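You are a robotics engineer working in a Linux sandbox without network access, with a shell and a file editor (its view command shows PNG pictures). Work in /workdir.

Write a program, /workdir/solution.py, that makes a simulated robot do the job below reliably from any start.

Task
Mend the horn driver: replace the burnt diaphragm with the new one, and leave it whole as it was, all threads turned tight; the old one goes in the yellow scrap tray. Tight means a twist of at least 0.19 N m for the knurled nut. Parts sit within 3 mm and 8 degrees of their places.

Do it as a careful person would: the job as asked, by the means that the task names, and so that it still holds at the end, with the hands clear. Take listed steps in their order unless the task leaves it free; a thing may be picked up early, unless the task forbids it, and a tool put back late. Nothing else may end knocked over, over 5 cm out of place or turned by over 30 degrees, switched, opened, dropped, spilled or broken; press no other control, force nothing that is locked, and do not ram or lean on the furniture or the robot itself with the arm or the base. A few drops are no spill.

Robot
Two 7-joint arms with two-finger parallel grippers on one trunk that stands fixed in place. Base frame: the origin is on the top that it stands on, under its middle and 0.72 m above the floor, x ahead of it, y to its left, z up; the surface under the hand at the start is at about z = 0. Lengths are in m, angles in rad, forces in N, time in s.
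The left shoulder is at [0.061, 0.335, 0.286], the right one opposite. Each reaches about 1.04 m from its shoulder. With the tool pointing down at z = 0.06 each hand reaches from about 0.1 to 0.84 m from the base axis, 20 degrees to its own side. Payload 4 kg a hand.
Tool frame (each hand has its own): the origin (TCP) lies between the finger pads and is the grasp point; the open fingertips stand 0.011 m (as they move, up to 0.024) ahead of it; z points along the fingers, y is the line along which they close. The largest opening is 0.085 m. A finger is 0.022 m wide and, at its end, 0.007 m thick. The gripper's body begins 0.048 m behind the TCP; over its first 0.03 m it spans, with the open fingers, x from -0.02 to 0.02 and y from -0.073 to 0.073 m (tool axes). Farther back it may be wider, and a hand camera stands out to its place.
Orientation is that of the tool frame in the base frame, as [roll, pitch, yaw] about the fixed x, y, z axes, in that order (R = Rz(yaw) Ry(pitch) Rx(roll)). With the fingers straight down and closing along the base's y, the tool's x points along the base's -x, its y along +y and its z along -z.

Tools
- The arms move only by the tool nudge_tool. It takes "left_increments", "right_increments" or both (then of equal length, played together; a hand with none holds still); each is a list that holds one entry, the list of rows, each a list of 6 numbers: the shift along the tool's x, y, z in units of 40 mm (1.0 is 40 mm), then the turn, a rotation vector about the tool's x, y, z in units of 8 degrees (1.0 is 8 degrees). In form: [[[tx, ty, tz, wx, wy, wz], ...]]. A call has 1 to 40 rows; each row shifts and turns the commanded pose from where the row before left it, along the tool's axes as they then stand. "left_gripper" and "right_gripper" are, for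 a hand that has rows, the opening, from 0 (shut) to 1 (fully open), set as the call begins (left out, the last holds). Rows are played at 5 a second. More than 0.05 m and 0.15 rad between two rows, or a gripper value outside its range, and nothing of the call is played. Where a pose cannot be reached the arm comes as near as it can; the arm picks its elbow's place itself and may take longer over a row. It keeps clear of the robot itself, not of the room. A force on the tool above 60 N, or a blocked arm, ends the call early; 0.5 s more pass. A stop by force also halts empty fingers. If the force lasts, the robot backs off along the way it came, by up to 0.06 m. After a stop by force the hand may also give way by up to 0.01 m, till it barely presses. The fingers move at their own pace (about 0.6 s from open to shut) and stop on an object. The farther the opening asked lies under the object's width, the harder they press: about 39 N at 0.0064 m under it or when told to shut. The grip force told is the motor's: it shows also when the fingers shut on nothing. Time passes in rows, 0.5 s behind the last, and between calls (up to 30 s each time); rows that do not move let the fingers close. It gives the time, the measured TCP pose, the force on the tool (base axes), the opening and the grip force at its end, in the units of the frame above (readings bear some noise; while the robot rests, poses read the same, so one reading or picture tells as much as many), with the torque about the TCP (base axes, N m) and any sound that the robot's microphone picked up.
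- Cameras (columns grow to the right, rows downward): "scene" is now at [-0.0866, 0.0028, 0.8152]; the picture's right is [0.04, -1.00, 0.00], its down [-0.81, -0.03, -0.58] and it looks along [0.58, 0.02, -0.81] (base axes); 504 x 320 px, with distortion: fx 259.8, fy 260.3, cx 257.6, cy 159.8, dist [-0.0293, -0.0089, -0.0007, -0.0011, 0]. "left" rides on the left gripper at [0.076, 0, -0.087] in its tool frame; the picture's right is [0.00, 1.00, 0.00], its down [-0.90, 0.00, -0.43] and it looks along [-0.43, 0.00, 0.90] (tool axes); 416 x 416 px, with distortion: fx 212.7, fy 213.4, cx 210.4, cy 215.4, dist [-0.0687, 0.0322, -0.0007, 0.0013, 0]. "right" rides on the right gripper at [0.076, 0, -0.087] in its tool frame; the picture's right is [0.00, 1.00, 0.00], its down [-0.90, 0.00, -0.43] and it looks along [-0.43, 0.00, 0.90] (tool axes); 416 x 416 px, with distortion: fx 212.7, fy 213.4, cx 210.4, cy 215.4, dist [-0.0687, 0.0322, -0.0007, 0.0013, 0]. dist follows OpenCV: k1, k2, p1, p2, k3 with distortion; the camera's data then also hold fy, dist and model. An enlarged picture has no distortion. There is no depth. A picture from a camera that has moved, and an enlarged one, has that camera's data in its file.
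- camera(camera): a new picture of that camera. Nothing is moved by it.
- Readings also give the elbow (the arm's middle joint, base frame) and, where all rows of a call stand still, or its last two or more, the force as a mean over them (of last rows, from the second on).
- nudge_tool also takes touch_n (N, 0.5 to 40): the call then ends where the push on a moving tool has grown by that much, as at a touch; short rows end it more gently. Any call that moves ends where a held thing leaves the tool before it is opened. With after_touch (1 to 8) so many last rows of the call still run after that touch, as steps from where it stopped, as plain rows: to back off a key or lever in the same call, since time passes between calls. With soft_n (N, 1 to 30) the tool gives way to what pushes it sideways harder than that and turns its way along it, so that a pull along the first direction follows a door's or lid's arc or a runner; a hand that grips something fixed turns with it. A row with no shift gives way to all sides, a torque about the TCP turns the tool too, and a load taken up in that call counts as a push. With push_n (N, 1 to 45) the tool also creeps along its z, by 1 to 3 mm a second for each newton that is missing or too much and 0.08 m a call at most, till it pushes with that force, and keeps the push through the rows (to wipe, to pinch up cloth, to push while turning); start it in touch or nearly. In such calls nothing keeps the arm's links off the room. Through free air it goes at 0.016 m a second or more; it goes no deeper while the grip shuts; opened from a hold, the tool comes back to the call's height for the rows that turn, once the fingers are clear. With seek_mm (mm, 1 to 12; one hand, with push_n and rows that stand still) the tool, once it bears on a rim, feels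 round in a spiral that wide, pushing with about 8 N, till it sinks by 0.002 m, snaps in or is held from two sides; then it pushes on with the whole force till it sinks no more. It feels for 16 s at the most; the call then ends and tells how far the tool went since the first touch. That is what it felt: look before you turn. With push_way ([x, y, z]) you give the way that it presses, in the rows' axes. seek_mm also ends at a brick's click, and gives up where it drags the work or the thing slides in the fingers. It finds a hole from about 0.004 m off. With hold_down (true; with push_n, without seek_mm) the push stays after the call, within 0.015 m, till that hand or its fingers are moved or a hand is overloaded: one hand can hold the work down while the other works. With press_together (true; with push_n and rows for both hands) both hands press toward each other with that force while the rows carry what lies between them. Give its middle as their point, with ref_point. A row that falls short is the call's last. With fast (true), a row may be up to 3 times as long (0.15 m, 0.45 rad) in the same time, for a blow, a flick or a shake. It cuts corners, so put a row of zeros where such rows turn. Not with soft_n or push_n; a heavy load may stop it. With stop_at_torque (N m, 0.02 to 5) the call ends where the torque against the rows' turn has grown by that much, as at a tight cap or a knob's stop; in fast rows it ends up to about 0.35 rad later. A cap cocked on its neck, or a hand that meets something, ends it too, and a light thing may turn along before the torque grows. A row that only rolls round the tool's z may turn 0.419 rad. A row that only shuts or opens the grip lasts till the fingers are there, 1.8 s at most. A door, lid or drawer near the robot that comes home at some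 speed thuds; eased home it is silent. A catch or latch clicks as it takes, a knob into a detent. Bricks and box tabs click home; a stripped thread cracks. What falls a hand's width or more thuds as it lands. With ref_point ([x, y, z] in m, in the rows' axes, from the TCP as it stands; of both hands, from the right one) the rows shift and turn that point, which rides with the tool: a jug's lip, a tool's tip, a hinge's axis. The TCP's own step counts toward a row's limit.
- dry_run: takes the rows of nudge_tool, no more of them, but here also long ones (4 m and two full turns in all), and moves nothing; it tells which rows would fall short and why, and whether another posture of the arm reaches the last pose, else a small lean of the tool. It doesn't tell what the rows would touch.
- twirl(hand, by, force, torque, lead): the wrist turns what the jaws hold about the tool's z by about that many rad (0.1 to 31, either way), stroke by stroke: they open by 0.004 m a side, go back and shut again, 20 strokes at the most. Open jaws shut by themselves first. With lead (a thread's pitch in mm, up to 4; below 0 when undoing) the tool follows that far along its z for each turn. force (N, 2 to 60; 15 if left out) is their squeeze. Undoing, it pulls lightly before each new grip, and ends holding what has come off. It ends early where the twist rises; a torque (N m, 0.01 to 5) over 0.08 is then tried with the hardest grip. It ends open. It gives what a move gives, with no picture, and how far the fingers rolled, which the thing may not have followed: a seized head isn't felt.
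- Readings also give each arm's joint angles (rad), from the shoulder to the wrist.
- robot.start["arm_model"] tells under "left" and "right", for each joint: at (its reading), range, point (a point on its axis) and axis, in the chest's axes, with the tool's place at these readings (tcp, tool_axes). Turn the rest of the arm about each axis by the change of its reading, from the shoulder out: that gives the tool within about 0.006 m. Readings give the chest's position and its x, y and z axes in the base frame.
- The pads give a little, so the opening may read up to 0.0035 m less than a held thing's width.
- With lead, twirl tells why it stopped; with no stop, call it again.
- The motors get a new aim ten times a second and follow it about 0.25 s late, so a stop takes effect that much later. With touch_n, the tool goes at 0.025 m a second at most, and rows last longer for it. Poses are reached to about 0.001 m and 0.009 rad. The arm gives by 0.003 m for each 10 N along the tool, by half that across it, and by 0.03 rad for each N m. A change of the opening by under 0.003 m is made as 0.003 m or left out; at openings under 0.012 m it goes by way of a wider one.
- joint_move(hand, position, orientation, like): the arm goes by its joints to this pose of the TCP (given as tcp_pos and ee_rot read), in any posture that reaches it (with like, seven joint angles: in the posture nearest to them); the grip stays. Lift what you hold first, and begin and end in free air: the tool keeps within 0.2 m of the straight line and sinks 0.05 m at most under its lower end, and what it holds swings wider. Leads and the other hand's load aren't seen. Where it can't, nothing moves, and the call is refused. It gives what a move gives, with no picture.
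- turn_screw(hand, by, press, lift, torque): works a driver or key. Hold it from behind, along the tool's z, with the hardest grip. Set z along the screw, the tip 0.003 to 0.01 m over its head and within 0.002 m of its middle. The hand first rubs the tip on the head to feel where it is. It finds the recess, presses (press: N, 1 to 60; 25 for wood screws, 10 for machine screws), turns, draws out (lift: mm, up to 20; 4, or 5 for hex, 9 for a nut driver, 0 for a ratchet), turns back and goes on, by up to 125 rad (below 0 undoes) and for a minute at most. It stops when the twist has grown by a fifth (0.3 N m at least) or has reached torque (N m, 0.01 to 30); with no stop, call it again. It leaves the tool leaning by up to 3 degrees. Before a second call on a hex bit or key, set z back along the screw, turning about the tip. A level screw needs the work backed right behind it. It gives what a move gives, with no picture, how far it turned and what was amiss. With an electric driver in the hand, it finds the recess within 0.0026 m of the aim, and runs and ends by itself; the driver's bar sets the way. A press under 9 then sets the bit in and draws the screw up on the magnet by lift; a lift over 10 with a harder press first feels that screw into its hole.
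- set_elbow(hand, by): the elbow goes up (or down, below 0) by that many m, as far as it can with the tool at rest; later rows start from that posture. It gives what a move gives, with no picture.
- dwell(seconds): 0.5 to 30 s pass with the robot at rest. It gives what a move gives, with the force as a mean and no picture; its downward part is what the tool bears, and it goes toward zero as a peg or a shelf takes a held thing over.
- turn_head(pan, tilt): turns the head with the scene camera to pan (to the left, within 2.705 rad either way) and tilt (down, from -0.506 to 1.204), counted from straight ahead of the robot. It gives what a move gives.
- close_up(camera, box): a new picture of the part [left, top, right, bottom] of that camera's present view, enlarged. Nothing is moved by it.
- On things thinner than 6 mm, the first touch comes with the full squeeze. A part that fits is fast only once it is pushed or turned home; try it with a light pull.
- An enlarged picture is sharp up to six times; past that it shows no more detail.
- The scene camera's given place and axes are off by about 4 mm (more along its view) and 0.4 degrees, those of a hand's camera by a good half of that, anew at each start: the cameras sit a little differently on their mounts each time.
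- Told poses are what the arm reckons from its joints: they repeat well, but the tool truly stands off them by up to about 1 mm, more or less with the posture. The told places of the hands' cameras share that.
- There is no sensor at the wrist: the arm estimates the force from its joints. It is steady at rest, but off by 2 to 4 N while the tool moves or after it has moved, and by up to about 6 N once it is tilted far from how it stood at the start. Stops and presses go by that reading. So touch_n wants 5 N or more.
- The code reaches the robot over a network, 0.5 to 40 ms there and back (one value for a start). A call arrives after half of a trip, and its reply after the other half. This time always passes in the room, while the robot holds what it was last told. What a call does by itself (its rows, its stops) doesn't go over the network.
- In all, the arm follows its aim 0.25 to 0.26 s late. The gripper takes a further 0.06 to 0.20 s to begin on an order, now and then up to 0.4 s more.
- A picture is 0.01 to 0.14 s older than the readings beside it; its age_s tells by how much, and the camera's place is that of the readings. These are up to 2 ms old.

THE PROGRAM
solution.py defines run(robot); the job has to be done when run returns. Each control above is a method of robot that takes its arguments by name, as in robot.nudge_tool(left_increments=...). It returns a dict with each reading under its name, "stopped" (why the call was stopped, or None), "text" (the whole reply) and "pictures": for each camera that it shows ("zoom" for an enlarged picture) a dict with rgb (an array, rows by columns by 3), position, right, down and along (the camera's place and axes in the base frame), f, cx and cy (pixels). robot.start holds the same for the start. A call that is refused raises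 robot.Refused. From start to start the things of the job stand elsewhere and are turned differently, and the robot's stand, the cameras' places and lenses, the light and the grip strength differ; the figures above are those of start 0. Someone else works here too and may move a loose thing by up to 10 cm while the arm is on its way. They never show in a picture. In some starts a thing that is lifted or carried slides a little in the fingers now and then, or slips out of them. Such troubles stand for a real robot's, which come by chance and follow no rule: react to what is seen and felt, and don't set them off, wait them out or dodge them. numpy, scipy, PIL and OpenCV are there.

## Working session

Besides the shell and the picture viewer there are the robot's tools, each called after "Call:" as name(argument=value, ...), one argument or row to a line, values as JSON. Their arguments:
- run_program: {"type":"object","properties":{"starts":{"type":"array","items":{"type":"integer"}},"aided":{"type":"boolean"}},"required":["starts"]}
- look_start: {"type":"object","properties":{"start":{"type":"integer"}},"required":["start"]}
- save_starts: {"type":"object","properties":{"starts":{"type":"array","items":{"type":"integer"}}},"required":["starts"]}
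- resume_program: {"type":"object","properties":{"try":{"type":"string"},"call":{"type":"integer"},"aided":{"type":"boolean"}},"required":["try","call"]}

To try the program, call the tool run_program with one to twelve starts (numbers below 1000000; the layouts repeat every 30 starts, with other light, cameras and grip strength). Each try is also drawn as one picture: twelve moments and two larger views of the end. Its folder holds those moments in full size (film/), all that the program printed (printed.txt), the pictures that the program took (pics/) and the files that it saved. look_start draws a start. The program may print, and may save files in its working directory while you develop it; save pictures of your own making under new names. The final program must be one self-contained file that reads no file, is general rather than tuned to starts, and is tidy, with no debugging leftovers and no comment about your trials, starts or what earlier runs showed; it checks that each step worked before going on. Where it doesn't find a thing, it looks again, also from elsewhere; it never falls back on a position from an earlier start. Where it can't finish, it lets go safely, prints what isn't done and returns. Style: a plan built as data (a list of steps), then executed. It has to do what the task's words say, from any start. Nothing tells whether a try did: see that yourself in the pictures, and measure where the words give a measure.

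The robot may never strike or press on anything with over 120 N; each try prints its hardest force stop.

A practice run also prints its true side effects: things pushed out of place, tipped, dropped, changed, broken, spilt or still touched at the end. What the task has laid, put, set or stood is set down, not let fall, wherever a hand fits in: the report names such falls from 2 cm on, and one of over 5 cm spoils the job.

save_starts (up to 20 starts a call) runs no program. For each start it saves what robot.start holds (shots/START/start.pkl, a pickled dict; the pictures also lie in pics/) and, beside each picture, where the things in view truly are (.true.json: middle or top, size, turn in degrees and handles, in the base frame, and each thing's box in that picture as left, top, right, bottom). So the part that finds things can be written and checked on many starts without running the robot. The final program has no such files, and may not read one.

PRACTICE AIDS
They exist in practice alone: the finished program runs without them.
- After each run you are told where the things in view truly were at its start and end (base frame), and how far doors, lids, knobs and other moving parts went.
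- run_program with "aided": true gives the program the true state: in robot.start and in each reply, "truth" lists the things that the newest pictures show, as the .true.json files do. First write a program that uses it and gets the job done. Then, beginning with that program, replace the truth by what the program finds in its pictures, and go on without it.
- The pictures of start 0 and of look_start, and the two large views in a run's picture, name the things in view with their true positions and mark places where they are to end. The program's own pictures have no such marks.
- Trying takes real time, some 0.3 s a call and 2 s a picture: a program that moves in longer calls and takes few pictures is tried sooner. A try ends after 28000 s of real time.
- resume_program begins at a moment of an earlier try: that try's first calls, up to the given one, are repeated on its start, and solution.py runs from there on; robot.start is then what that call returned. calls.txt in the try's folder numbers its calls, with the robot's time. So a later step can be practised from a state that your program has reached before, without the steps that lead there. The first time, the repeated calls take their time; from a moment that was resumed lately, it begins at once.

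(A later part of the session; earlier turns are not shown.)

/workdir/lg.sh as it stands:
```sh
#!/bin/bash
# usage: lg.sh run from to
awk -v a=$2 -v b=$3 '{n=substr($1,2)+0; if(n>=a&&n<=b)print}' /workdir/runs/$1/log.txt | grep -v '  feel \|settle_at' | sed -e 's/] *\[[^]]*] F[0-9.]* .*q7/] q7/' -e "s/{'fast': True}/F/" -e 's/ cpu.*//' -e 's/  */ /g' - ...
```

```bash
cd /workdir; ./lg.sh 020_start10 133 156 170; echo; ./lg.sh 020_start10 169 221 170
```

```text
#133 210s play 1 None True (433.1 117.6 62.3 y0.2 t0.1,0.0) gap33.6 [1.1 -0.1 0.3] q7 -0.76 [0.25 -0.07 0.55]
#133 210s RESULT hem True
#134 213s play 8 85.0 F True (407.5 113.9 89.2 y0.2 t0.1,0.0) gap85.3 [-0.9 -0.4 -0.5] q7 -0.80 [0.23 -0.08 0.58]
#135 213s measure NEW (433.1 113.8 7.1 y0.2 t1.2,-1.4) -> (433.6 120.4 7.1 y-0.0 t0.9,-1.1) [0.94] [([0.434, 0.121], [0.0, 0.015], 180.0, 0)]
#136 216s play 7 34.0 F True (433.8 120.7 54.7 y-0.2 t-0.2,-0.2) gap34.4 [0. -0.9 1.6] q7 -0.78 [0.26 -0.06 0.55]
#137 220s ! ['stopped in row 16 (right hand): the force on the tool changed by as much as was asked; 
#137 220s play 16 None {'touch_n': 5.0} False (434.0 120.5 31.1 y-0.2 t-0.1,-0.0) gap34.4 [-0.5 -0.2 2.1] q7 -0.77 [0.26 -0.06 0.53]
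#138 223s play 14 None {'touch_n': 12.0} True (433.6 139.9 58.1 y-0.2 t-0.1,-0.0) gap34.4 [0.3 -1.6 -1. ] q7 -0.80 [0.25 -0.05 0.54]
#138 223s push_clear new diaphragm (433.6 120.4 7.1 y-0.0 t0.9,-1.1) -> None 
#139 226s play 8 85.0 F True (408.3 139.6 89.4 y-0.2 t-0.1,-0.0) gap85.3 [0.2 -1. 1.3] q7 -0.84 [0.23 -0.06 0.56]
#140 226s measure NEW (433.6 140.4 7.1 y-0.0 t0.9,-1.1) -> (433.9 137.1 6.8 y-0.8 t1.2,-1.9) [0.95] [([0.434, 0.137], [0.0, 0.015], 179.0, 0)]
#141 228s play 7 61.6 F True (434.2 136.7 50.5 y-0.7 t-0.2,-0.1) gap61.2 [-0.6 -0.1 1.8] q7 -0.81 [0.26 -0.06 0.53]
#142 230s play 8 None {'touch_n': 7.0} True (433.9 137.8 21.5 y-0.6 t0.4,-0.1) gap61.2 [0.2 1.1 5.4] q7 -0.81 [0.26 -0.04 0.52]
#142 230s PRINT fetch new diaphragm: the fingers met something on the way to the new diaphragm
#143 232s play 3 66.2 True (434.4 136.9 50.2 y-0.7 t0.5,-0.0) gap66.4 [0.7 -0.8 0.3] q7 -0.82 [0.26 -0.05 0.54]
#144 234s play 8 85.0 F True (409.1 137.2 89.2 y-0.7 t0.1,-0.0) gap85.3 [0.3 -0.5 0.2] q7 -0.85 [0.23 -0.07 0.56]
#145 234s measure NEW (433.9 137.1 6.8 y-0.8 t1.2,-1.9) -> (433.8 137.1 6.9 y-0.7 t1.3,-1.7) [0.93] [([0.434, 0.137], [0.0, 0.015], 179.0, 0)]
#146 236s play 7 61.6 F True (433.6 137.5 51.8 y-0.7 t0.0,0.1) gap61.2 [0.1 -0.7 0.6] q7 -0.82 [0.26 -0.06 0.54]
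#147 239s play 9 None {'touch_n': 7.0} True (433.6 138.5 19.8 y-0.7 t0.1,-0.0) gap61.2 [-0.5 1.1 3.8] q7 -0.82 [0.26 -0.05 0.52]
#148 240s play 1 43.6 True (434.4 136.7 20.8 y-0.7 t0.1,-0.0) gap51.7 [0.2 -1.2 5.3] q7 -0.81 [0.27 -0.05 0.52]
#149 242s play 8 None True (433.5 137.0 118.0 y-0.7 t0.1,-0.0) gap51.7 [-0.2 0.1 -0.1] q7 -0.82 [0.24 -0.07 0.56]
#150 242s measure NEW (432.9 137.0 104.1 y-0.7 t1.3,-1.7) -> (434.0 136.9 104.7 y-0.7 t0.4,-0.2) [0.89] [([0.434, 0.137], [0.097, 0.112], 179.0, 0)]
#150 242s look_in_hand -> None (0.4 0.1 13.3 y0.1 t0.5,0.2)
#150 242s free_spot new diaphragm -> (352.3 -36.5 19.8 y90.1 t0.0,0.0) 
#151 250s play 17 None True (351.4 -36.8 62.9 y90.0 t0.1,0.7) gap51.7 [0.7 -0.7 1.8] q7 0.57 [0.26 -0.2 0.63]
#152 250s measure NEW (351.5 -36.2 49.6 y90.0 t0.1,-0.1) -> (351.6 -35.6 49.5 y90.4 t-1.9,-0.9) [0.88] [([0.352, -0.036], [0.04, 0.057], -90.0, 2)]
#152 250s look_in_hand -> None (1.1 0.1 13.4 y-0.4 t-0.3,-1.8)
#153 253s ! ['stopped in row 12 (right hand): the force on the tool changed by as much as was asked; 
#153 253s play 12 None {'touch_n': 7.0} False (352.3 -37.5 33.8 y89.5 t-1.6,0.1) gap51.7 [0.3 -1.3 3.4] q7 0.57 [0.28 -0.18 0.61]
#154 254s play 1 43.6 True (352.4 -37.4 33.8 y89.4 t-1.5,0.1) gap51.7 [0.4 -1.1 2.9] q7 0.57 [0.28 -0.18 0.61]
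#155 254s play 1 56.6 True (352.3 -37.3 33.7 y89.4 t-1.5,-0.4) gap56.4 [-0.1 -0.7 1.3] q7 0.56 [0.28 -0.18 0.61]
#156 256s play 3 None True (352.3 -37.0 63.8 y89.4 t-1.5,-0.4) gap56.4 [0.3 0. -1.1] q7 0.58 [0.27 -0.2 0.63]
#156 256s RESULT fetch True

#169 278s RESULT dropped [([0.401, -0.063, 0.019], -21.0, 180), ([0.558, -0.07, 0.083], 0.0, 0)]
#170 281s play 11 85.0 F True (369.6 -24.0 108.3 y-3.5 t-0.2,-0.1) gap85.3 [0.3 1.3 1.9] q7 -0.58 [0.18 -0.14 0.64]
#171 281s rolled ((400.4 -50.8 37.7 y-92.5 t0.0,0.0), 0.35913529992103577)
#171 281s measure NUT (395.1 -25.2 25.8 y-33.3 t0.0,0.0) -> None [] [([0.401, -0.063], [0.012, 0.026], -21.0, 180), ([0.558, -0.07], [0.076, 0.09], 0.0, 0)]
#171 281s measure UPTURNED_NUT (395.1 -25.2 25.8 y-33.3 t0.0,0.0) -> None [] 
#172 284s play 11 85.0 F True (514.2 -69.8 330.4 y89.8 t0.3,0.2) gap85.3 [-1.1 0. 0.3] q7 0.84 [0.28 -0.28 0.64]
#174 284s rolled ((405.3 -62.4 37.7 y-7.0 t0.0,0.0), 0.8430851101875305)
#174 284s measure NUT (400.3 -62.9 25.8 y0.1 t0.0,0.0) -> (400.3 -64.2 24.3 y-3.8 t-9.1,-5.8) [0.62, 0.6, 0.62, 0.72] [([0.401, -0.063], [0.012, 0.026], -21.0, 180), ([0.
#174 284s measure UPTURNED_NUT (400.3 -62.9 25.8 y0.1 t0.0,0.0) -> (400.9 -63.8 26.7 y6.6 t1.2,0.7) [0.45, 0.3, 0.83] 
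#175 287s play 11 85.0 F True (376.9 -54.6 109.7 y-23.3 t-0.0,-0.1) gap85.3 [-0.7 -0.6 1.6] q7 -0.62 [0.15 -0.11 0.63]
#176 287s rolled ((401.9 -63.7 37.7 y-32.6 t0.0,0.0), 0.7863171696662903)
#176 287s measure NUT (400.9 -63.8 26.7 y6.6 t0.0,0.0) -> (401.0 -63.4 23.6 y6.0 t-0.7,0.3) [0.68, 0.66, 0.69, 0.6, 0.66] [([0.401, -0.063], [0.012, 0.026], -21.0, 180), 
#176 287s measure UPTURNED_NUT (400.9 -63.8 26.7 y6.6 t0.0,0.0) -> (400.8 -63.3 26.7 y14.7 t1.7,-0.7) [0.87] 
#177 290s play 5 35.9 F True (400.7 -63.4 71.7 y-15.1 t0.0,0.1) gap35.6 [0.3 -1.3 3. ] q7 -0.40 [0.19 -0.1 0.61]
#178 292s play 8 None {'touch_n': 7.0} True (400.8 -63.1 40.0 y-15.1 t0.0,0.1) gap35.6 [0.7 -1.4 1.6] q7 -0.36 [0.21 -0.09 0.6 ]
#179 293s play 1 17.9 True (400.7 -63.2 39.9 y-15.1 t0.0,0.1) gap25.6 [0.4 -1.5 1.6] q7 -0.36 [0.21 -0.09 0.6 ]
#180 295s ! ['stopped in row 6 (right hand): the held thing left the tool; 
#180 295s play 7 None False (400.5 -63.1 114.8 y-15.2 t0.1,0.2) gap17.2 [0.8 -0.7 -0.7] q7 -0.47 [0.17 -0.12 0.63]
#181 296s play 1 17.9 True (400.3 -62.9 114.8 y-15.2 t0.0,0.1) gap17.6 [0.8 -1.1 -1. ] q7 -0.47 [0.17 -0.12 0.63]
#181 296s PRINT take_squarely near nut: the near nut is not in the fingers
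#182 297s play 3 22.6 True (400.7 -62.8 145.2 y-15.1 t0.0,0.1) gap22.4 [0.3 -0.6 -0.8] q7 -0.52 [0.16 -0.13 0.64]
#183 299s play 4 85.0 F True (376.3 -56.6 108.0 y-15.2 t0.0,0.1) gap85.3 [-1.4 -0.2 1.7] q7 -0.52 [0.16 -0.12 0.64]
#184 299s rolled ((401.3 -64.2 37.7 y167.0 t0.0,0.0), 0.7826467752456665)
#184 299s measure NUT (400.5 -62.9 25.8 y14.6 t0.0,0.0) -> (400.1 -64.1 23.5 y14.5 t-0.8,0.4) [0.66, 0.66, 0.66, 0.62, 0.65] [([0.4, -0.064], [0.012, 0.026], -24.0, 180),
#184 299s measure UPTURNED_NUT (400.5 -62.9 25.8 y14.6 t0.0,0.0) -> (399.8 -64.0 26.4 y4.0 t1.4,-0.5) [0.4, 0.38, 0.87] 
#185 301s play 5 35.9 F True (400.2 -64.2 71.8 y-26.0 t-0.0,-0.1) gap35.6 [1. -1.1 1.7] q7 -0.57 [0.19 -0.09 0.61]
#186 304s play 9 None {'touch_n': 7.0} True (400.5 -64.2 39.0 y-26.0 t0.0,0.0) gap35.6 [0.8 -0.5 2.2] q7 -0.53 [0.2 -0.08 0.59]
#187 305s play 1 17.9 True (399.4 -64.1 39.0 y-26.0 t0.0,0.0) gap26.0 [1.2 -1. 2.4] q7 -0.53 [0.2 -0.08 0.59]
#188 307s play 7 None True (399.7 -63.7 124.5 y-26.0 t0.0,0.0) gap26.0 [0.7 -0.3 -0.3] q7 -0.65 [0.16 -0.12 0.63]
#189 307s measure UPTURNED_NUT (400.0 -63.8 111.9 y4.0 t1.4,-0.5) -> None [0.14, 0.01, 0.22, 0.12, 0.23] 
#190 307s measure UPTURNED_NUT (400.0 -63.8 111.9 y4.0 t1.4,-0.5) -> None [0.32, 0.22, 0.3, 0.24, 0.13, 0.24] 
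#190 307s PRINT take_squarely near nut: the near nut can't be made out in the fingers
#190 307s free_spot near nut -> (352.2 53.5 25.8 y90.1 t0.0,0.0) 
#191 313s play 9 None True (351.9 53.7 67.5 y-59.9 t0.9,-1.2) gap25.6 [0.4 -1.2 1. ] q7 -1.38 [0.11 -0.02 0.57]
#192 313s measure UPTURNED_NUT (352.3 53.2 54.9 y-29.9 t-0.0,-0.0) -> (352.3 52.6 56.4 y-40.6 t-0.9,1.3) [0.62, 0.39, 0.14, 0.33, 0.09] 
#192 313s look_in_hand -> None (0.9 0.3 11.1 y-19.2 t-0.1,-0.1)
#193 316s ! ['stopped in row 13 (right hand): the force on the tool changed by as much as was asked; 
#193 316s play 13 None {'touch_n': 7.0} False (352.1 54.0 39.0 y-51.1 t0.0,0.0) gap25.6 [-0.6 -0.7 1.8] q7 -1.20 [0.13 -0.02 0.56]
#194 317s play 1 17.9 True (352.2 54.8 39.0 y-50.0 t-0.0,-0.0) gap25.6 [-0.3 -0.2 2.1] q7 -1.18 [0.13 -0.02 0.56]
#195 318s play 1 30.9 True (352.2 54.6 39.0 y-50.0 t-0.0,-0.0) gap31.6 [-0.4 -0.6 2.2] q7 -1.18 [0.13 -0.02 0.56]
#196 319s play 2 None True (352.0 54.6 69.0 y-50.0 t-0.0,-0.0) gap31.6 [0.1 -1.3 -0.7] q7 -1.22 [0.12 -0.03 0.58]
#197 322s play 9 85.0 F True (327.6 54.5 110.7 y-1.5 t-0.0,-0.1) gap84.8 [0.5 -0.9 1.9] q7 -0.60 [0.13 -0.08 0.62]
#198 322s rolled ((354.6 54.5 37.7 y-2.7 t0.0,0.0), 0.8528395295143127)
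#198 322s measure NUT (352.5 54.0 27.9 y-30.8 t0.0,0.0) -> (352.2 54.6 23.7 y-33.6 t-0.6,-0.6) [0.65, 0.51, 0.33, 0.66, 0.61] [([0.352, 0.055], [0.012, 0.026], -43.0, 180
#198 322s measure UPTURNED_NUT (352.5 54.0 27.9 y-30.8 t0.0,0.0) -> (352.6 54.6 29.1 y-49.6 t0.0,2.3) [0.19, 0.49, 0.75] 
#199 325s play 8 35.9 F True (352.9 54.4 74.3 y-50.3 t0.2,0.0) gap36.0 [0. -1.2 1.6] q7 -1.24 [0.12 -0.04 0.58]
#200 327s play 9 None {'touch_n': 7.0} True (352.7 54.7 41.7 y-49.8 t0.2,-0.1) gap36.0 [-0.1 -0.8 1.8] q7 -1.19 [0.13 -0.02 0.56]
#201 329s play 1 17.9 True (352.6 54.6 41.8 y-49.8 t0.2,-0.1) gap25.6 [0.4 -0.9 1.3] q7 -1.19 [0.13 -0.02 0.56]
#202 331s play 7 None True (352.7 55.1 124.7 y-49.8 t0.2,-0.1) gap25.6 [1. -0.8 -0.3] q7 -1.29 [0.11 -0.06 0.6 ]
#203 331s measure UPTURNED_NUT (352.7 55.1 112.0 y-49.6 t0.0,2.3) -> (351.6 56.3 107.7 y-51.7 t2.4,-2.0) [0.75] 
#203 331s look_in_hand -> None (-1.7 0.2 17.0 y1.9 t3.3,-0.7)
#203 331s free_spot near nut -> (402.2 43.6 25.8 y135.1 t-0.0,0.0) 
#204 340s play 13 None True (402.8 43.6 72.0 y14.6 t2.8,1.6) gap25.6 [-0.3 -2.2 1.3] q7 -0.21 [0.19 -0.07 0.59]
#205 340s measure UPTURNED_NUT (402.0 43.5 54.9 y12.8 t0.3,-0.1) -> None [0.28, 0.4, 0.29, 0.09, 0.15] 
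#206 340s measure UPTURNED_NUT (402.0 43.5 54.9 y12.8 t0.3,-0.1) -> (401.4 42.9 54.7 y23.0 t0.0,-0.4) [0.78] 
#206 340s look_in_hand -> None (-2.5 0.5 17.2 y-8.4 t3.0,-0.4)
#207 343s ! ['stopped in row 12 (right hand): the force on the tool changed by as much as was asked; 
#207 343s play 12 None {'touch_n': 7.0} False (404.3 43.3 41.8 y5.6 t3.0,0.7) gap25.6 [-0.4 -1.4 1.7] q7 -0.33 [0.19 -0.06 0.58]
#208 344s play 1 17.9 True (403.4 43.6 41.8 y5.6 t3.0,0.8) gap25.6 [0.7 -0.8 1.5] q7 -0.33 [0.19 -0.06 0.58]
#209 345s play 1 30.9 True (403.4 43.6 41.7 y5.6 t3.0,0.8) gap31.2 [0.5 -0.8 1.5] q7 -0.33 [0.19 -0.06 0.58]
#210 346s play 3 None True (403.2 43.9 72.2 y5.7 t3.0,0.8) gap31.2 [0.6 -1. -0.7] q7 -0.36 [0.18 -0.07 0.59]
#211 350s play 17 35.9 F True (391.8 53.5 70.4 y135.8 t24.2,-23.7) gap36.4 [-0.4 -1.4 3.2] q7 0.94 [0.14 -0.01 0.54]
#212 352s play 8 None {'touch_n': 7.0} True (392.1 52.6 39.2 y135.2 t24.0,-23.9) gap36.4 [-0.9 -1.4 2.7] q7 0.90 [0.15 0.01 0.52]
#213 353s play 1 17.9 True (390.0 55.9 43.0 y135.2 t24.0,-23.5) gap15.5 [-2.2 0.9 6.7] q7 0.90 [0.14 0.01 0.53]
#214 356s play 12 None True (412.4 33.1 53.7 y135.2 t-23.9,23.7) gap18.1 [0.9 -0.4 0.9] q7 2.00 [0.41 -0.28 0.52]
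#215 358s ! ['stopped in row 5 (right hand): the force on the tool changed by as much as was asked; 
#215 358s play 5 None {'touch_n': 7.0} False (412.5 32.8 48.1 y135.1 t-24.0,23.8) gap18.1 [0.8 -0.9 3.8] q7 2.00 [0.41 -0.28 0.51]
#216 359s play 1 30.9 True (412.5 32.8 48.0 y135.1 t-24.0,23.8) gap31.2 [1. -0.4 2.5] q7 2.00 [0.41 -0.28 0.51]
#217 360s play 2 None True (412.3 33.0 71.0 y135.1 t-23.9,23.8) gap31.2 [1. -0.5 0.3] q7 1.98 [0.4 -0.29 0.53]
#218 362s play 10 35.9 F True (395.3 50.6 70.9 y135.5 t23.9,-23.8) gap36.0 [-1.1 -0.8 2.3] q7 0.83 [0.18 -0.02 0.55]
#219 365s play 8 None {'touch_n': 7.0} True (395.1 50.9 39.2 y135.5 t23.9,-23.7) gap36.0 [0.4 -1.9 3. ] q7 0.80 [0.18 -0.01 0.53]
#220 366s play 1 17.9 True (392.9 53.8 43.1 y135.0 t23.8,-23.6) gap16.4 [-2.9 0.7 8.2] q7 0.79 [0.18 -0.01 0.53]
#221 367s ! ['stopped in row 3 (right hand): the held thing left the tool; 
#221 367s play 13 None False (396.3 49.2 53.1 y135.2 t20.4,-20.4) gap18.3 [0. -1. 1.1] q7 0.86 [0.2 -0.03 0.55]
#221 367s PRINT take_squarely near nut: the near nut didn't come along
```

```bash
cd /workdir; ./lg.sh 020_start22 133 159 170; echo;  ./lg.sh 020_start29 126 140 170
```

```text
#133 207s play 1 None True (434.4 113.6 62.5 y0.1 t0.0,-0.2) gap34.4 [0.2 -0.5 1.9] q7 -0.74 [0.25 -0.07 0.55]
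#133 207s RESULT hem True
#134 210s play 8 85.0 F True (409.3 114.2 88.9 y0.1 t0.0,-0.2) gap85.3 [0.7 0.6 0.1] q7 -0.78 [0.23 -0.07 0.57]
#135 210s measure NEW (434.2 114.5 6.4 y-0.0 t0.3,2.8) -> (434.2 120.6 6.6 y0.2 t0.1,2.9) [0.91] [([0.435, 0.121], [0.0, 0.015], -180.0, 0)]
#136 212s play 7 34.0 F True (434.1 120.3 54.6 y0.1 t-0.0,0.2) gap34.4 [-0.1 -1.1 3.5] q7 -0.76 [0.25 -0.06 0.55]
#137 216s ! ['stopped in row 16 (right hand): the force on the tool changed by as much as was asked; 
#137 216s play 16 None {'touch_n': 5.0} False (434.2 120.7 30.8 y0.0 t0.0,0.2) gap34.4 [0.2 -1. 2. ] q7 -0.75 [0.26 -0.06 0.53]
#138 220s play 14 None {'touch_n': 12.0} True (434.1 140.5 57.7 y-0.0 t0.1,0.3) gap34.4 [-1.2 0.4 2.3] q7 -0.78 [0.25 -0.05 0.54]
#138 220s push_clear new diaphragm (434.2 120.6 6.6 y0.2 t0.1,2.9) -> None 
#139 222s play 8 85.0 F True (408.6 140.7 89.1 y0.2 t0.0,-0.1) gap85.3 [0.6 0. 2. ] q7 -0.82 [0.23 -0.06 0.56]
#140 222s measure NEW (434.1 140.6 6.6 y0.2 t0.1,2.9) -> (434.0 137.4 6.5 y-0.1 t0.4,2.2) [0.94] [([0.435, 0.137], [0.0, 0.015], 180.0, 0)]
#141 225s play 7 61.6 F True (433.9 136.6 51.2 y0.2 t0.0,-0.1) gap61.1 [-0.1 2.3 3.2] q7 -0.79 [0.26 -0.05 0.54]
#142 227s play 9 None {'touch_n': 7.0} True (434.5 138.3 20.8 y-0.3 t0.1,-0.1) gap61.1 [1. 1.2 4.5] q7 -0.79 [0.26 -0.04 0.52]
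#143 228s play 1 43.6 True (433.4 137.5 20.6 y-0.3 t-0.0,-0.0) gap51.5 [0.5 -1.2 5.9] q7 -0.79 [0.26 -0.04 0.52]
#144 230s ! ['stopped in row 7 (right hand): the held thing left the tool; 
#144 230s play 8 None False (434.0 136.7 107.8 y-0.3 t0.2,0.1) gap43.7 [-1. -1.4 0.1] q7 -0.81 [0.24 -0.07 0.56]
#145 231s play 1 43.6 True (434.1 136.7 107.8 y-0.3 t0.1,-0.0) gap43.7 [-1.1 -1.3 0.2] q7 -0.81 [0.24 -0.07 0.56]
#145 231s PRINT fetch new diaphragm: the new diaphragm is not in the fingers
#146 232s play 3 48.7 True (434.4 136.4 137.7 y-0.3 t0.1,-0.0) gap48.4 [1.6 0.2 0.1] q7 -0.81 [0.24 -0.08 0.57]
#147 234s play 4 85.0 F True (409.7 136.8 102.4 y-0.3 t0.1,0.1) gap85.3 [-0.4 -1.1 1. ] q7 -0.84 [0.23 -0.07 0.57]
#148 234s measure NEW (434.7 136.7 19.1 y-0.1 t0.0,0.0) -> (435.6 137.7 6.7 y-0.2 t0.2,3.1) [0.93] [([0.436, 0.138], [0.0, 0.015], 180.0, 0)]
#149 236s play 6 61.6 F True (436.1 140.8 51.8 y-0.2 t-0.2,-3.2) gap61.1 [1. -1.4 0.8] q7 -0.83 [0.26 -0.04 0.52]
#150 238s play 9 None {'touch_n': 7.0} True (436.2 138.5 20.0 y-0.2 t-0.1,-3.0) gap61.1 [1.4 -0.1 3.9] q7 -0.83 [0.26 -0.03 0.51]
#151 239s play 1 43.6 True (435.3 140.8 21.8 y-0.1 t-0.1,-2.5) gap52.1 [1.2 0.5 4.1] q7 -0.83 [0.26 -0.04 0.51]
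#152 241s play 8 None True (436.2 137.8 117.2 y-0.1 t-0.2,-3.1) gap52.1 [-0.2 0.8 1.7] q7 -0.83 [0.24 -0.06 0.55]
#153 241s measure NEW (436.5 137.0 102.0 y-0.2 t0.3,3.6) -> (435.8 136.8 101.7 y-0.8 t0.8,-0.2) [0.76] [([0.437, 0.137], [0.095, 0.111], 179.0, 1)]
#153 241s look_in_hand -> None (-0.3 0.2 15.5 y0.7 t0.7,3.3)
#153 241s free_spot new diaphragm -> (354.3 -94.1 19.1 y90.0 t0.0,0.0) 
#154 249s play 16 None True (353.1 -94.7 64.0 y90.9 t3.3,0.6) gap52.1 [1.7 0.5 1. ] q7 0.64 [0.24 -0.22 0.65]
#155 249s measure NEW (354.2 -94.8 48.5 y90.2 t0.0,0.1) -> (354.0 -94.8 48.7 y90.2 t-0.4,-0.4) [0.85] [([0.354, -0.094], [0.041, 0.058], -90.0, 1)]
#155 249s look_in_hand -> None (-0.2 0.0 15.3 y0.7 t0.2,2.9)
#156 252s ! ['stopped in row 13 (right hand): the force on the tool changed by as much as was asked; 
#156 252s play 13 None {'touch_n': 7.0} False (353.6 -93.6 34.1 y90.9 t2.7,0.2) gap52.1 [0. -0.3 1.7] q7 0.62 [0.26 -0.2 0.63]
#157 253s play 1 43.6 True (353.6 -93.6 34.0 y90.9 t2.7,0.2) gap52.1 [-0.2 -0.5 1.5] q7 0.62 [0.26 -0.2 0.63]
#158 254s play 1 56.6 True (353.6 -93.6 34.0 y90.9 t2.7,0.2) gap56.7 [0.2 -0.3 1.3] q7 0.62 [0.26 -0.2 0.63]
#159 255s play 2 None True (354.2 -93.5 64.3 y90.9 t2.7,0.2) gap56.7 [1.3 1.7 -0.1] q7 0.64 [0.25 -0.22 0.65]
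#159 255s RESULT fetch True

#126 205s play 1 None True (417.5 65.6 61.7 y89.8 t0.0,0.1) gap33.6 [-0.2 1.3 0.9] q7 0.89 [0.24 -0.09 0.58]
#126 205s RESULT hem True
#127 207s play 8 85.0 F True (413.3 40.2 89.5 y90.4 t-0.3,-0.4) gap84.7 [0.5 0.6 -0.4] q7 0.92 [0.23 -0.11 0.6 ]
#128 207s measure NEW (413.4 65.7 8.2 y90.3 t0.3,-0.5) -> (420.8 66.5 8.0 y90.1 t0.2,-0.5) [0.91] [([0.421, 0.067], [0.0, 0.015], -90.0, 0)]
#129 211s play 10 34.0 F True (421.1 67.1 55.9 y45.1 t-0.3,-0.1) gap34.1 [-0.2 0.3 1. ] q7 0.24 [0.22 -0.06 0.57]
#130 215s ! ['stopped in row 16 (right hand): the force on the tool changed by as much as was asked; 
#130 215s play 16 None {'touch_n': 5.0} False (421.0 67.2 31.0 y45.1 t-0.3,-0.1) gap34.1 [-0.8 1.5 0.7] q7 0.25 [0.23 -0.06 0.56]
#131 218s play 13 None {'touch_n': 12.0} True (434.9 52.7 57.5 y45.1 t-0.3,-0.1) gap34.1 [-1. 0.2 -0.9] q7 0.27 [0.23 -0.07 0.57]
#131 218s push_clear new diaphragm (420.8 66.5 8.0 y90.1 t0.2,-0.5) -> None 
#132 221s play 11 85.0 F True (435.3 27.7 90.3 y90.1 t0.2,0.0) gap85.2 [-0.3 -0.2 0.8] q7 0.94 [0.24 -0.12 0.6 ]
#133 221s measure NEW (435.0 52.4 8.0 y90.1 t0.2,-0.5) -> (433.2 54.3 8.2 y90.7 t0.1,-0.4) [0.94] [([0.434, 0.055], [0.0, 0.015], -89.0, 0)]
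#134 223s play 7 61.6 F True (433.6 54.4 52.7 y90.6 t0.1,0.0) gap61.2 [0. -1.4 0. ] q7 0.92 [0.25 -0.09 0.57]
#135 226s ! ['stopped in row 8 (right hand): the force on the tool changed by as much as was asked; 
#135 226s play 8 None {'touch_n': 7.0} False (433.3 54.8 24.4 y90.6 t0.1,0.1) gap61.7 [-2.1 -1.2 2.7] q7 0.92 [0.26 -0.08 0.56]
#135 226s PRINT fetch new diaphragm: the fingers met something on the way to the new diaphragm
#136 227s play 4 66.7 True (433.0 54.4 54.9 y90.6 t0.1,0.1) gap67.2 [0.3 0.1 0.5] q7 0.91 [0.26 -0.1 0.58]
#137 230s play 8 85.0 F True (433.5 28.8 90.5 y90.6 t0.1,0.1) gap85.2 [0.8 1.1 0.7] q7 0.94 [0.24 -0.12 0.6 ]
#138 230s measure NEW (433.2 54.3 8.2 y90.7 t0.1,-0.4) -> (433.4 54.5 8.2 y90.7 t0.3,-0.5) [0.94] [([0.434, 0.055], [0.0, 0.015], -89.0, 0)]
#139 232s play 7 61.6 F True (433.0 55.0 52.1 y91.0 t-0.1,-0.0) gap61.2 [0.1 -0.2 0.1] q7 0.92 [0.26 -0.09 0.57]
#140 235s ! ['stopped in row 8 (right hand): the force on the tool changed by as much as was asked; 
#140 235s play 8 None {'touch_n': 7.0} False (433.7 54.7 24.5 y91.0 t-0.2,-0.0) gap61.2 [-0.1 -1.8 2.1] q7 0.92 [0.27 -0.09 0.56]
#140 235s PRINT fetch new diaphragm: the fingers met something on the way to the new diaphragm
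```

```bash
cd /workdir; cat dev/x4.py; cat dev/x3.py | head -60; ls runs/019_start0 runs/018_start0
```

```text
REC=[]
def tr(job,nm):
    r=job.robot.camera(camera='right')
    return [t for t in r.get('truth',[]) if t['name']==nm and t['centre'][2]<.05]
def short(T): return [(t['centre'],t['yaw'],t['tilt']) for t in T]
def pics(job,name,floor,tag):
    c=floor.raised(13*MM); raw=[]
    v=job.overview(); T=[t for t in Spy.last.get('truth',[]) if t['name']=='knurled nut' and t['centre'][2]<.05]; raw.append(Spy.last['pictures']['right'])
    job.eye.close_up(c,30*MM); raw.append(Spy.last['pictures']['zoom'])
    for sp in (0,.8,1.57):
        g=Pose(c.at).spun(job.hand.bearing(c)+sp-.8)@pointing_down(13*MM)
        job.travel((g@Pose((-25*MM,0,0))).raised(70*MM),gap=FULL_GAP,rest=1)
        job.eye.close_up(c,32*MM); raw.append(Spy.last['pictures']['zoom'])
    log('TRUTH',tag,short(T),floor); REC.append((tag,T,raw,job.eye.mount,flat(job.driver),flat(floor)))
    pickle.dump(REC,open('rec.pkl','wb'))
def extra(job,robot):
    name='near nut'
    spot=job.free_spot(name,[leaning_on_nut(l) for l in (-TIP_LEAN,TIP_LEAN)])
    job.take(name,job.locate(name)); job.set_down(spot)
    floor=spot.raised(-14*MM)
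    for i,d in enumerate((5,8,5,8)):
        job.tip_over(floor); floor=floor@Pose((d*MM,0,0))
        if i!=2: pics(job,name,floor,'SDSU'[i])
    job.places[name]=floor.raised(14*MM)
    name='new diaphragm'; p=job.locate(name); log('TRUTH',short(tr(job,'diaphragm')))
    w=p.axes[:,1]*[1,1,0]; w*=np.sign(w@(p.at-job.driver.at))
    job.drag(name,p,w*20*MM); q=job.locate(name); log('TRUTH',short(tr(job,'diaphragm')),w*20)
def peek(job,tag):
    r=job.robot.camera(camera='right')
    log('PEEK',tag,[(t['yaw'],t['foot_top_z'][0]) for t in r.get('truth',[]) if t['name'] in('knurled nut','driver cover') and t['centre'][2]>.05],'hand %.1f'%np.degrees(job.hand.pose.yaw),job.hand.gap)
def extra(job,robot):
    name='far nut'; h=job.hand; H=HALF_STROKE; job.held=None
    height=6*MM; peek(job,'placed')
    for i in range(31): height=job.stroke(name,height,-1,press=1.2*MM*(i<3))
    for i in range(4):
        h.move(job.on_nut(name,0,H),gap=31*MM,rate=.42,trust=.2)
        for a in np.linspace(H,-H,7 if i<2 else 4)[1:]:
            h.grip(18*MM if i<3 else 0); F=Spy.last['right_finger_force']; t0=h.torque[2]
            h.move(job.on_nut(name,0,a),trust=0,rate=.42); t1=h.torque[2]
            h.read(robot.dwell(seconds=0.5)); t2=h.torque[2]
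            h.grip(31*MM); t3=h.torque[2]
            peek(job,'%d F%s before %.2f after %.2f dwell %.2f open %.2f'%(i,F,t0,t1-t3,t2-t3,t3))
    for T in (.3,.4,.5,.6,.8):
        h.move(job.on_nut(name,0,H),gap=31*MM,rate=.42,trust=.2); h.grip(18*MM)
        h.move(job.on_nut(name,0,-H),trust=0,rate=.1,stop_at_torque=T); peek(job,T)
    h.move(job.on_nut(name,0,0),gap=31*MM,rate=.42,trust=.2)
    r=robot.twirl(hand='right',by=0.4,force=40,torque=0.25,lead=1); h.read(r); log('TW',[l for l in r['text'].split('\n') if not l.startswith(('left','right','chest'))]); peek(job,'twirl')
runs/018_start0:
calls.txt
film
film.png
log.txt
pics
printed.txt
solution.py
state_01.pkl

runs/019_start0:
calls.txt
film
film.png
log.txt
pics
printed.txt
rec.pkl
solution.py
state_01.pkl
state_02.pkl
state_03.pkl
```

```bash
cd /workdir; grep -n -A16 'def tip_over' runs/019_start0/solution.py; grep -n -A4 'def leaning_on_nut' runs/019_start0/solution.py; grep -n TRUTH runs/019_start0/log.txt | cut -c1-200
```

```text
864:    def tip_over(self, floor):
865-        """Turn a nut that lies on a frame's origin by a quarter, so that it topples along its x."""
866-        before, after = (floor @ leaning_on_nut(lean) for lean in (-TIP_LEAN, TIP_LEAN))
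867-        self.travel(before.raised(32 * MM), gap=NUT.width + 2 * RELEASE)
868-        if self.hand.feel(before) > 3 * MM:
869-            raise Trouble("the fingers met something on the way to the nut")
870-        self.hand.grip(NUT.width - SQUEEZE)
871-        self.hand.move(before.raised(18 * MM), after.raised(18 * MM), pace=10 * MM)
872-        self.hand.feel(after, pace=3 * MM)
873-        self.hand.grip(NUT.width + RELEASE)
874-        self.hand.move(after.raised(32 * MM), pace=15 * MM)
875-
876-    def drag(self, name, pose, shift):
877-        """Slide a part along what it lies on, with a fingertip on each of its ends."""
878-        gap = self.shapes[name].radius
879-        touch = self.handiest(name, [pose.levelled() @ pointing_down(fingertips(gap)).spun(spin + np.pi / 2)
880-                                     for spin in self.shapes[name].spins])
469:def leaning_on_nut(lean):
470-    """The tool with its fingertips low at the sides of a nut that lies on a frame's origin."""
471-    return Pose((0, 0, 8 * MM), turn((0, lean, 0))) @ pointing_down(fingertips(NUT.width))
472-
473-
157:#143 221s TRUTH S [([0.369, -0.114, 0.025], 44.0, 90)] (368.5 -115.7 11.7 y-45.0 t0.0,-0.0)
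171:#159 247s TRUTH D [([0.373, -0.121, 0.019], 13.0, 180)] (374.1 -121.4 11.7 y-45.0 t0.0,-0.0)
```

```bash
cd /workdir; grep -h TRUTH runs/019_start*/log.txt | cut -c1-200; ./lg.sh 019_start9 129 215 150 | grep -v '85.0\|stopped in'
```

```text
#143 221s TRUTH S [([0.369, -0.114, 0.025], 44.0, 90)] (368.5 -115.7 11.7 y-45.0 t0.0,-0.0)
#159 247s TRUTH D [([0.373, -0.121, 0.019], 13.0, 180)] (374.1 -121.4 11.7 y-45.0 t0.0,-0.0)
#144 222s TRUTH S [([0.362, -0.112, 0.025], 43.0, 90)] (361.4 -110.4 11.8 y135.0 t-0.0,0.0)
#160 246s TRUTH D [([0.358, -0.107, 0.019], 6.0, 180)] (355.8 -104.7 11.8 y135.0 t-0.0,0.0)
#183 284s TRUTH U [([0.347, -0.097, 0.019], 62.0, 0)] (346.6 -95.6 11.8 y135.0 t-0.0,0.0)
#186 286s TRUTH [([0.358, 0.013, 0.019], 69.0, 0)]
#193 299s TRUTH [([0.354, 0.015, 0.019], 69.0, 0)] [-18.66   7.2    0.  ]
#137 228s TRUTH S [([0.392, -0.008, 0.025], 135.0, 90)] (389.7 -7.1 11.9 y-135.0 t-0.0,-0.0)
#153 259s TRUTH D [([0.386, -0.012, 0.019], -175.0, 180)] (384.0 -12.8 11.9 y-135.0 t-0.0,-0.0)
#176 304s TRUTH U [([0.377, -0.02, 0.021], 90.0, 12)] (374.8 -22.0 11.9 y-135.0 t-0.0,-0.0)
#179 306s TRUTH [([0.322, -0.053, 0.019], 16.0, 0)]
#186 319s TRUTH [([0.321, -0.052, 0.019], 15.0, 0)] [-5.35 19.27 -0.  ]
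#137 228s TRUTH S [([0.392, -0.008, 0.025], 135.0, 90)] (389.7 -7.1 11.9 y-135.0 t-0.0,-0.0)
#138 234s play 22 35.9 F True (400.0 2.7 70.7 y-135.0 t-24.3,-23.7) gap36.0 [1.2 -0.7 0.7] q7 -2.75 [0.26 0.01 0.42]
#139 236s play 8 None {'touch_n': 7.0} True (399.9 2.7 39.9 y-135.2 t-23.8,-23.6) gap36.0 [1.9 0. -0.1] q7 -2.75 [0.26 0.02 0.41]
#140 238s play 1 17.9 True (399.9 2.6 39.9 y-135.2 t-23.8,-23.6) gap25.6 [1.8 -0.2 0. ] q7 -2.75 [0.26 0.02 0.41]
#141 242s play 12 None True (379.8 -16.8 57.7 y-134.9 t24.1,23.9) gap25.6 [-0.6 -0.4 -0.8] q7 -0.78 [0.14 -0.04 0.58]
#142 244s play 7 None {'touch_n': 7.0} True (380.3 -17.0 39.8 y-135.0 t24.0,24.0) gap25.6 [-0.3 0.1 1.2] q7 -0.76 [0.15 -0.02 0.56]
#143 245s play 1 30.9 True (380.3 -17.0 39.7 y-135.0 t23.9,24.0) gap31.6 [-0.2 -0.1 1.2] q7 -0.76 [0.15 -0.02 0.56]
#144 246s play 3 None True (379.9 -17.2 72.2 y-135.0 t24.0,24.0) gap31.6 [0.3 1.2 -0.8] q7 -0.79 [0.13 -0.06 0.6 ]
#153 259s TRUTH D [([0.386, -0.012, 0.019], -175.0, 180)] (384.0 -12.8 11.9 y-135.0 t-0.0,-0.0)
#154 264s play 22 35.9 F True (394.3 -2.7 71.0 y-135.0 t-23.8,-24.1) gap36.4 [2.2 -0.2 0.2] q7 -2.72 [0.25 0.02 0.42]
#155 266s play 8 None {'touch_n': 7.0} True (394.0 -2.8 39.2 y-134.9 t-23.8,-24.0) gap36.4 [2. -0.5 0. ] q7 -2.72 [0.25 0.02 0.41]
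#156 268s play 1 17.9 True (393.8 -2.6 39.2 y-135.0 t-23.9,-23.7) gap25.2 [2.3 -1.1 -0.3] q7 -2.72 [0.25 0.03 0.41]
#157 272s play 12 None True (373.9 -22.6 57.6 y-134.9 t24.0,24.2) gap25.2 [0.3 0.1 -0.1] q7 -0.81 [0.13 -0.03 0.57]
#158 274s play 7 None {'touch_n': 7.0} False (374.7 -22.6 44.1 y-135.3 t24.0,24.1) gap25.2 [0.4 -0.2 0.5] q7 -0.81 [0.14 -0.02 0.56]
#159 275s play 1 30.9 True (374.7 -22.4 44.0 y-135.0 t24.1,23.6) gap31.2 [0.2 0. 0.5] q7 -0.81 [0.13 -0.02 0.56]
#160 276s play 2 None True (374.0 -22.7 71.6 y-135.0 t24.0,23.7) gap31.2 [0.4 -0.1 -1.3] q7 -0.83 [0.12 -0.05 0.59]
#161 281s play 10 35.9 F True (390.5 -5.3 71.7 y-135.1 t-23.9,-23.7) gap36.0 [2.1 0.2 -1.3] q7 -2.60 [0.22 0.04 0.4 ]
#162 284s play 9 None {'touch_n': 7.0} True (390.1 -5.8 38.4 y-135.1 t-24.0,-23.8) gap36.0 [1.4 0.5 0.5] q7 -2.60 [0.23 0.04 0.38]
#163 284s play 1 17.9 True (390.1 -5.7 38.8 y-135.1 t-24.0,-23.8) gap25.2 [1.6 0.6 0.6] q7 -2.60 [0.23 0.04 0.38]
#164 288s play 12 None True (370.4 -26.0 57.6 y-135.0 t24.1,23.9) gap25.2 [1.2 0.1 -0.4] q7 -1.12 [0.08 0.04 0.49]
#165 290s play 7 None {'touch_n': 7.0} True (370.7 -25.7 39.0 y-135.1 t24.0,23.9) gap25.2 [0.8 -0.7 0.2] q7 -1.11 [0.08 0.05 0.47]
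#166 290s play 1 30.9 True (370.7 -25.7 39.1 y-135.1 t24.0,23.9) gap31.2 [0.7 -0.7 0.6] q7 -1.11 [0.08 0.05 0.47]
#167 292s play 3 None True (370.1 -25.5 71.4 y-135.1 t23.9,24.0) gap31.2 [1.4 -1.1 -0.9] q7 -1.14 [0.07 0.02 0.52]
#176 304s TRUTH U [([0.377, -0.02, 0.021], 90.0, 12)] (374.8 -22.0 11.9 y-135.0 t-0.0,-0.0)
#178 306s measure NEW (320.4 -49.9 17.7 y15.6 t0.7,-0.2) -> (322.5 -52.7 19.1 y15.5 t0.0,0.0) [0.9] [([0.322, -0.053], [0.012, 0.027], 16.0, 0)]
#179 306s TRUTH [([0.322, -0.053, 0.019], 16.0, 0)]
#180 310s play 12 55.5 F True (322.6 -52.6 58.2 y-74.7 t0.2,-0.1) gap55.3 [0.8 -1.1 1.1] q7 -1.11 [0.07 -0.01 0.55]
#181 313s play 14 None {'touch_n': 7.0} False (323.2 -53.0 40.0 y-74.6 t-0.1,-0.0) gap55.3 [1. -1.9 0.5] q7 -1.06 [0.08 0. 0.54]
#182 315s play 6 None True (317.7 -33.6 39.8 y-74.7 t0.1,-0.1) gap55.6 [1.1 -4. 4.7] q7 -1.13 [0.07 0.01 0.54]
#183 316s play 2 None True (317.3 -33.4 67.6 y-74.5 t-0.2,-0.1) gap55.3 [0.2 -0.2 -1.8] q7 -1.19 [0.06 -0.01 0.56]
#185 319s measure NEW (322.5 -52.7 19.1 y15.5 t0.0,0.0) -> (321.7 -52.1 18.6 y14.5 t0.0,0.5) [0.88] [([0.321, -0.052], [0.012, 0.027], 15.0, 0)]
#186 319s TRUTH [([0.321, -0.052, 0.019], 15.0, 0)] [-5.35 19.27 -0. ]
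#186 319s PRINT finished; real 508
```

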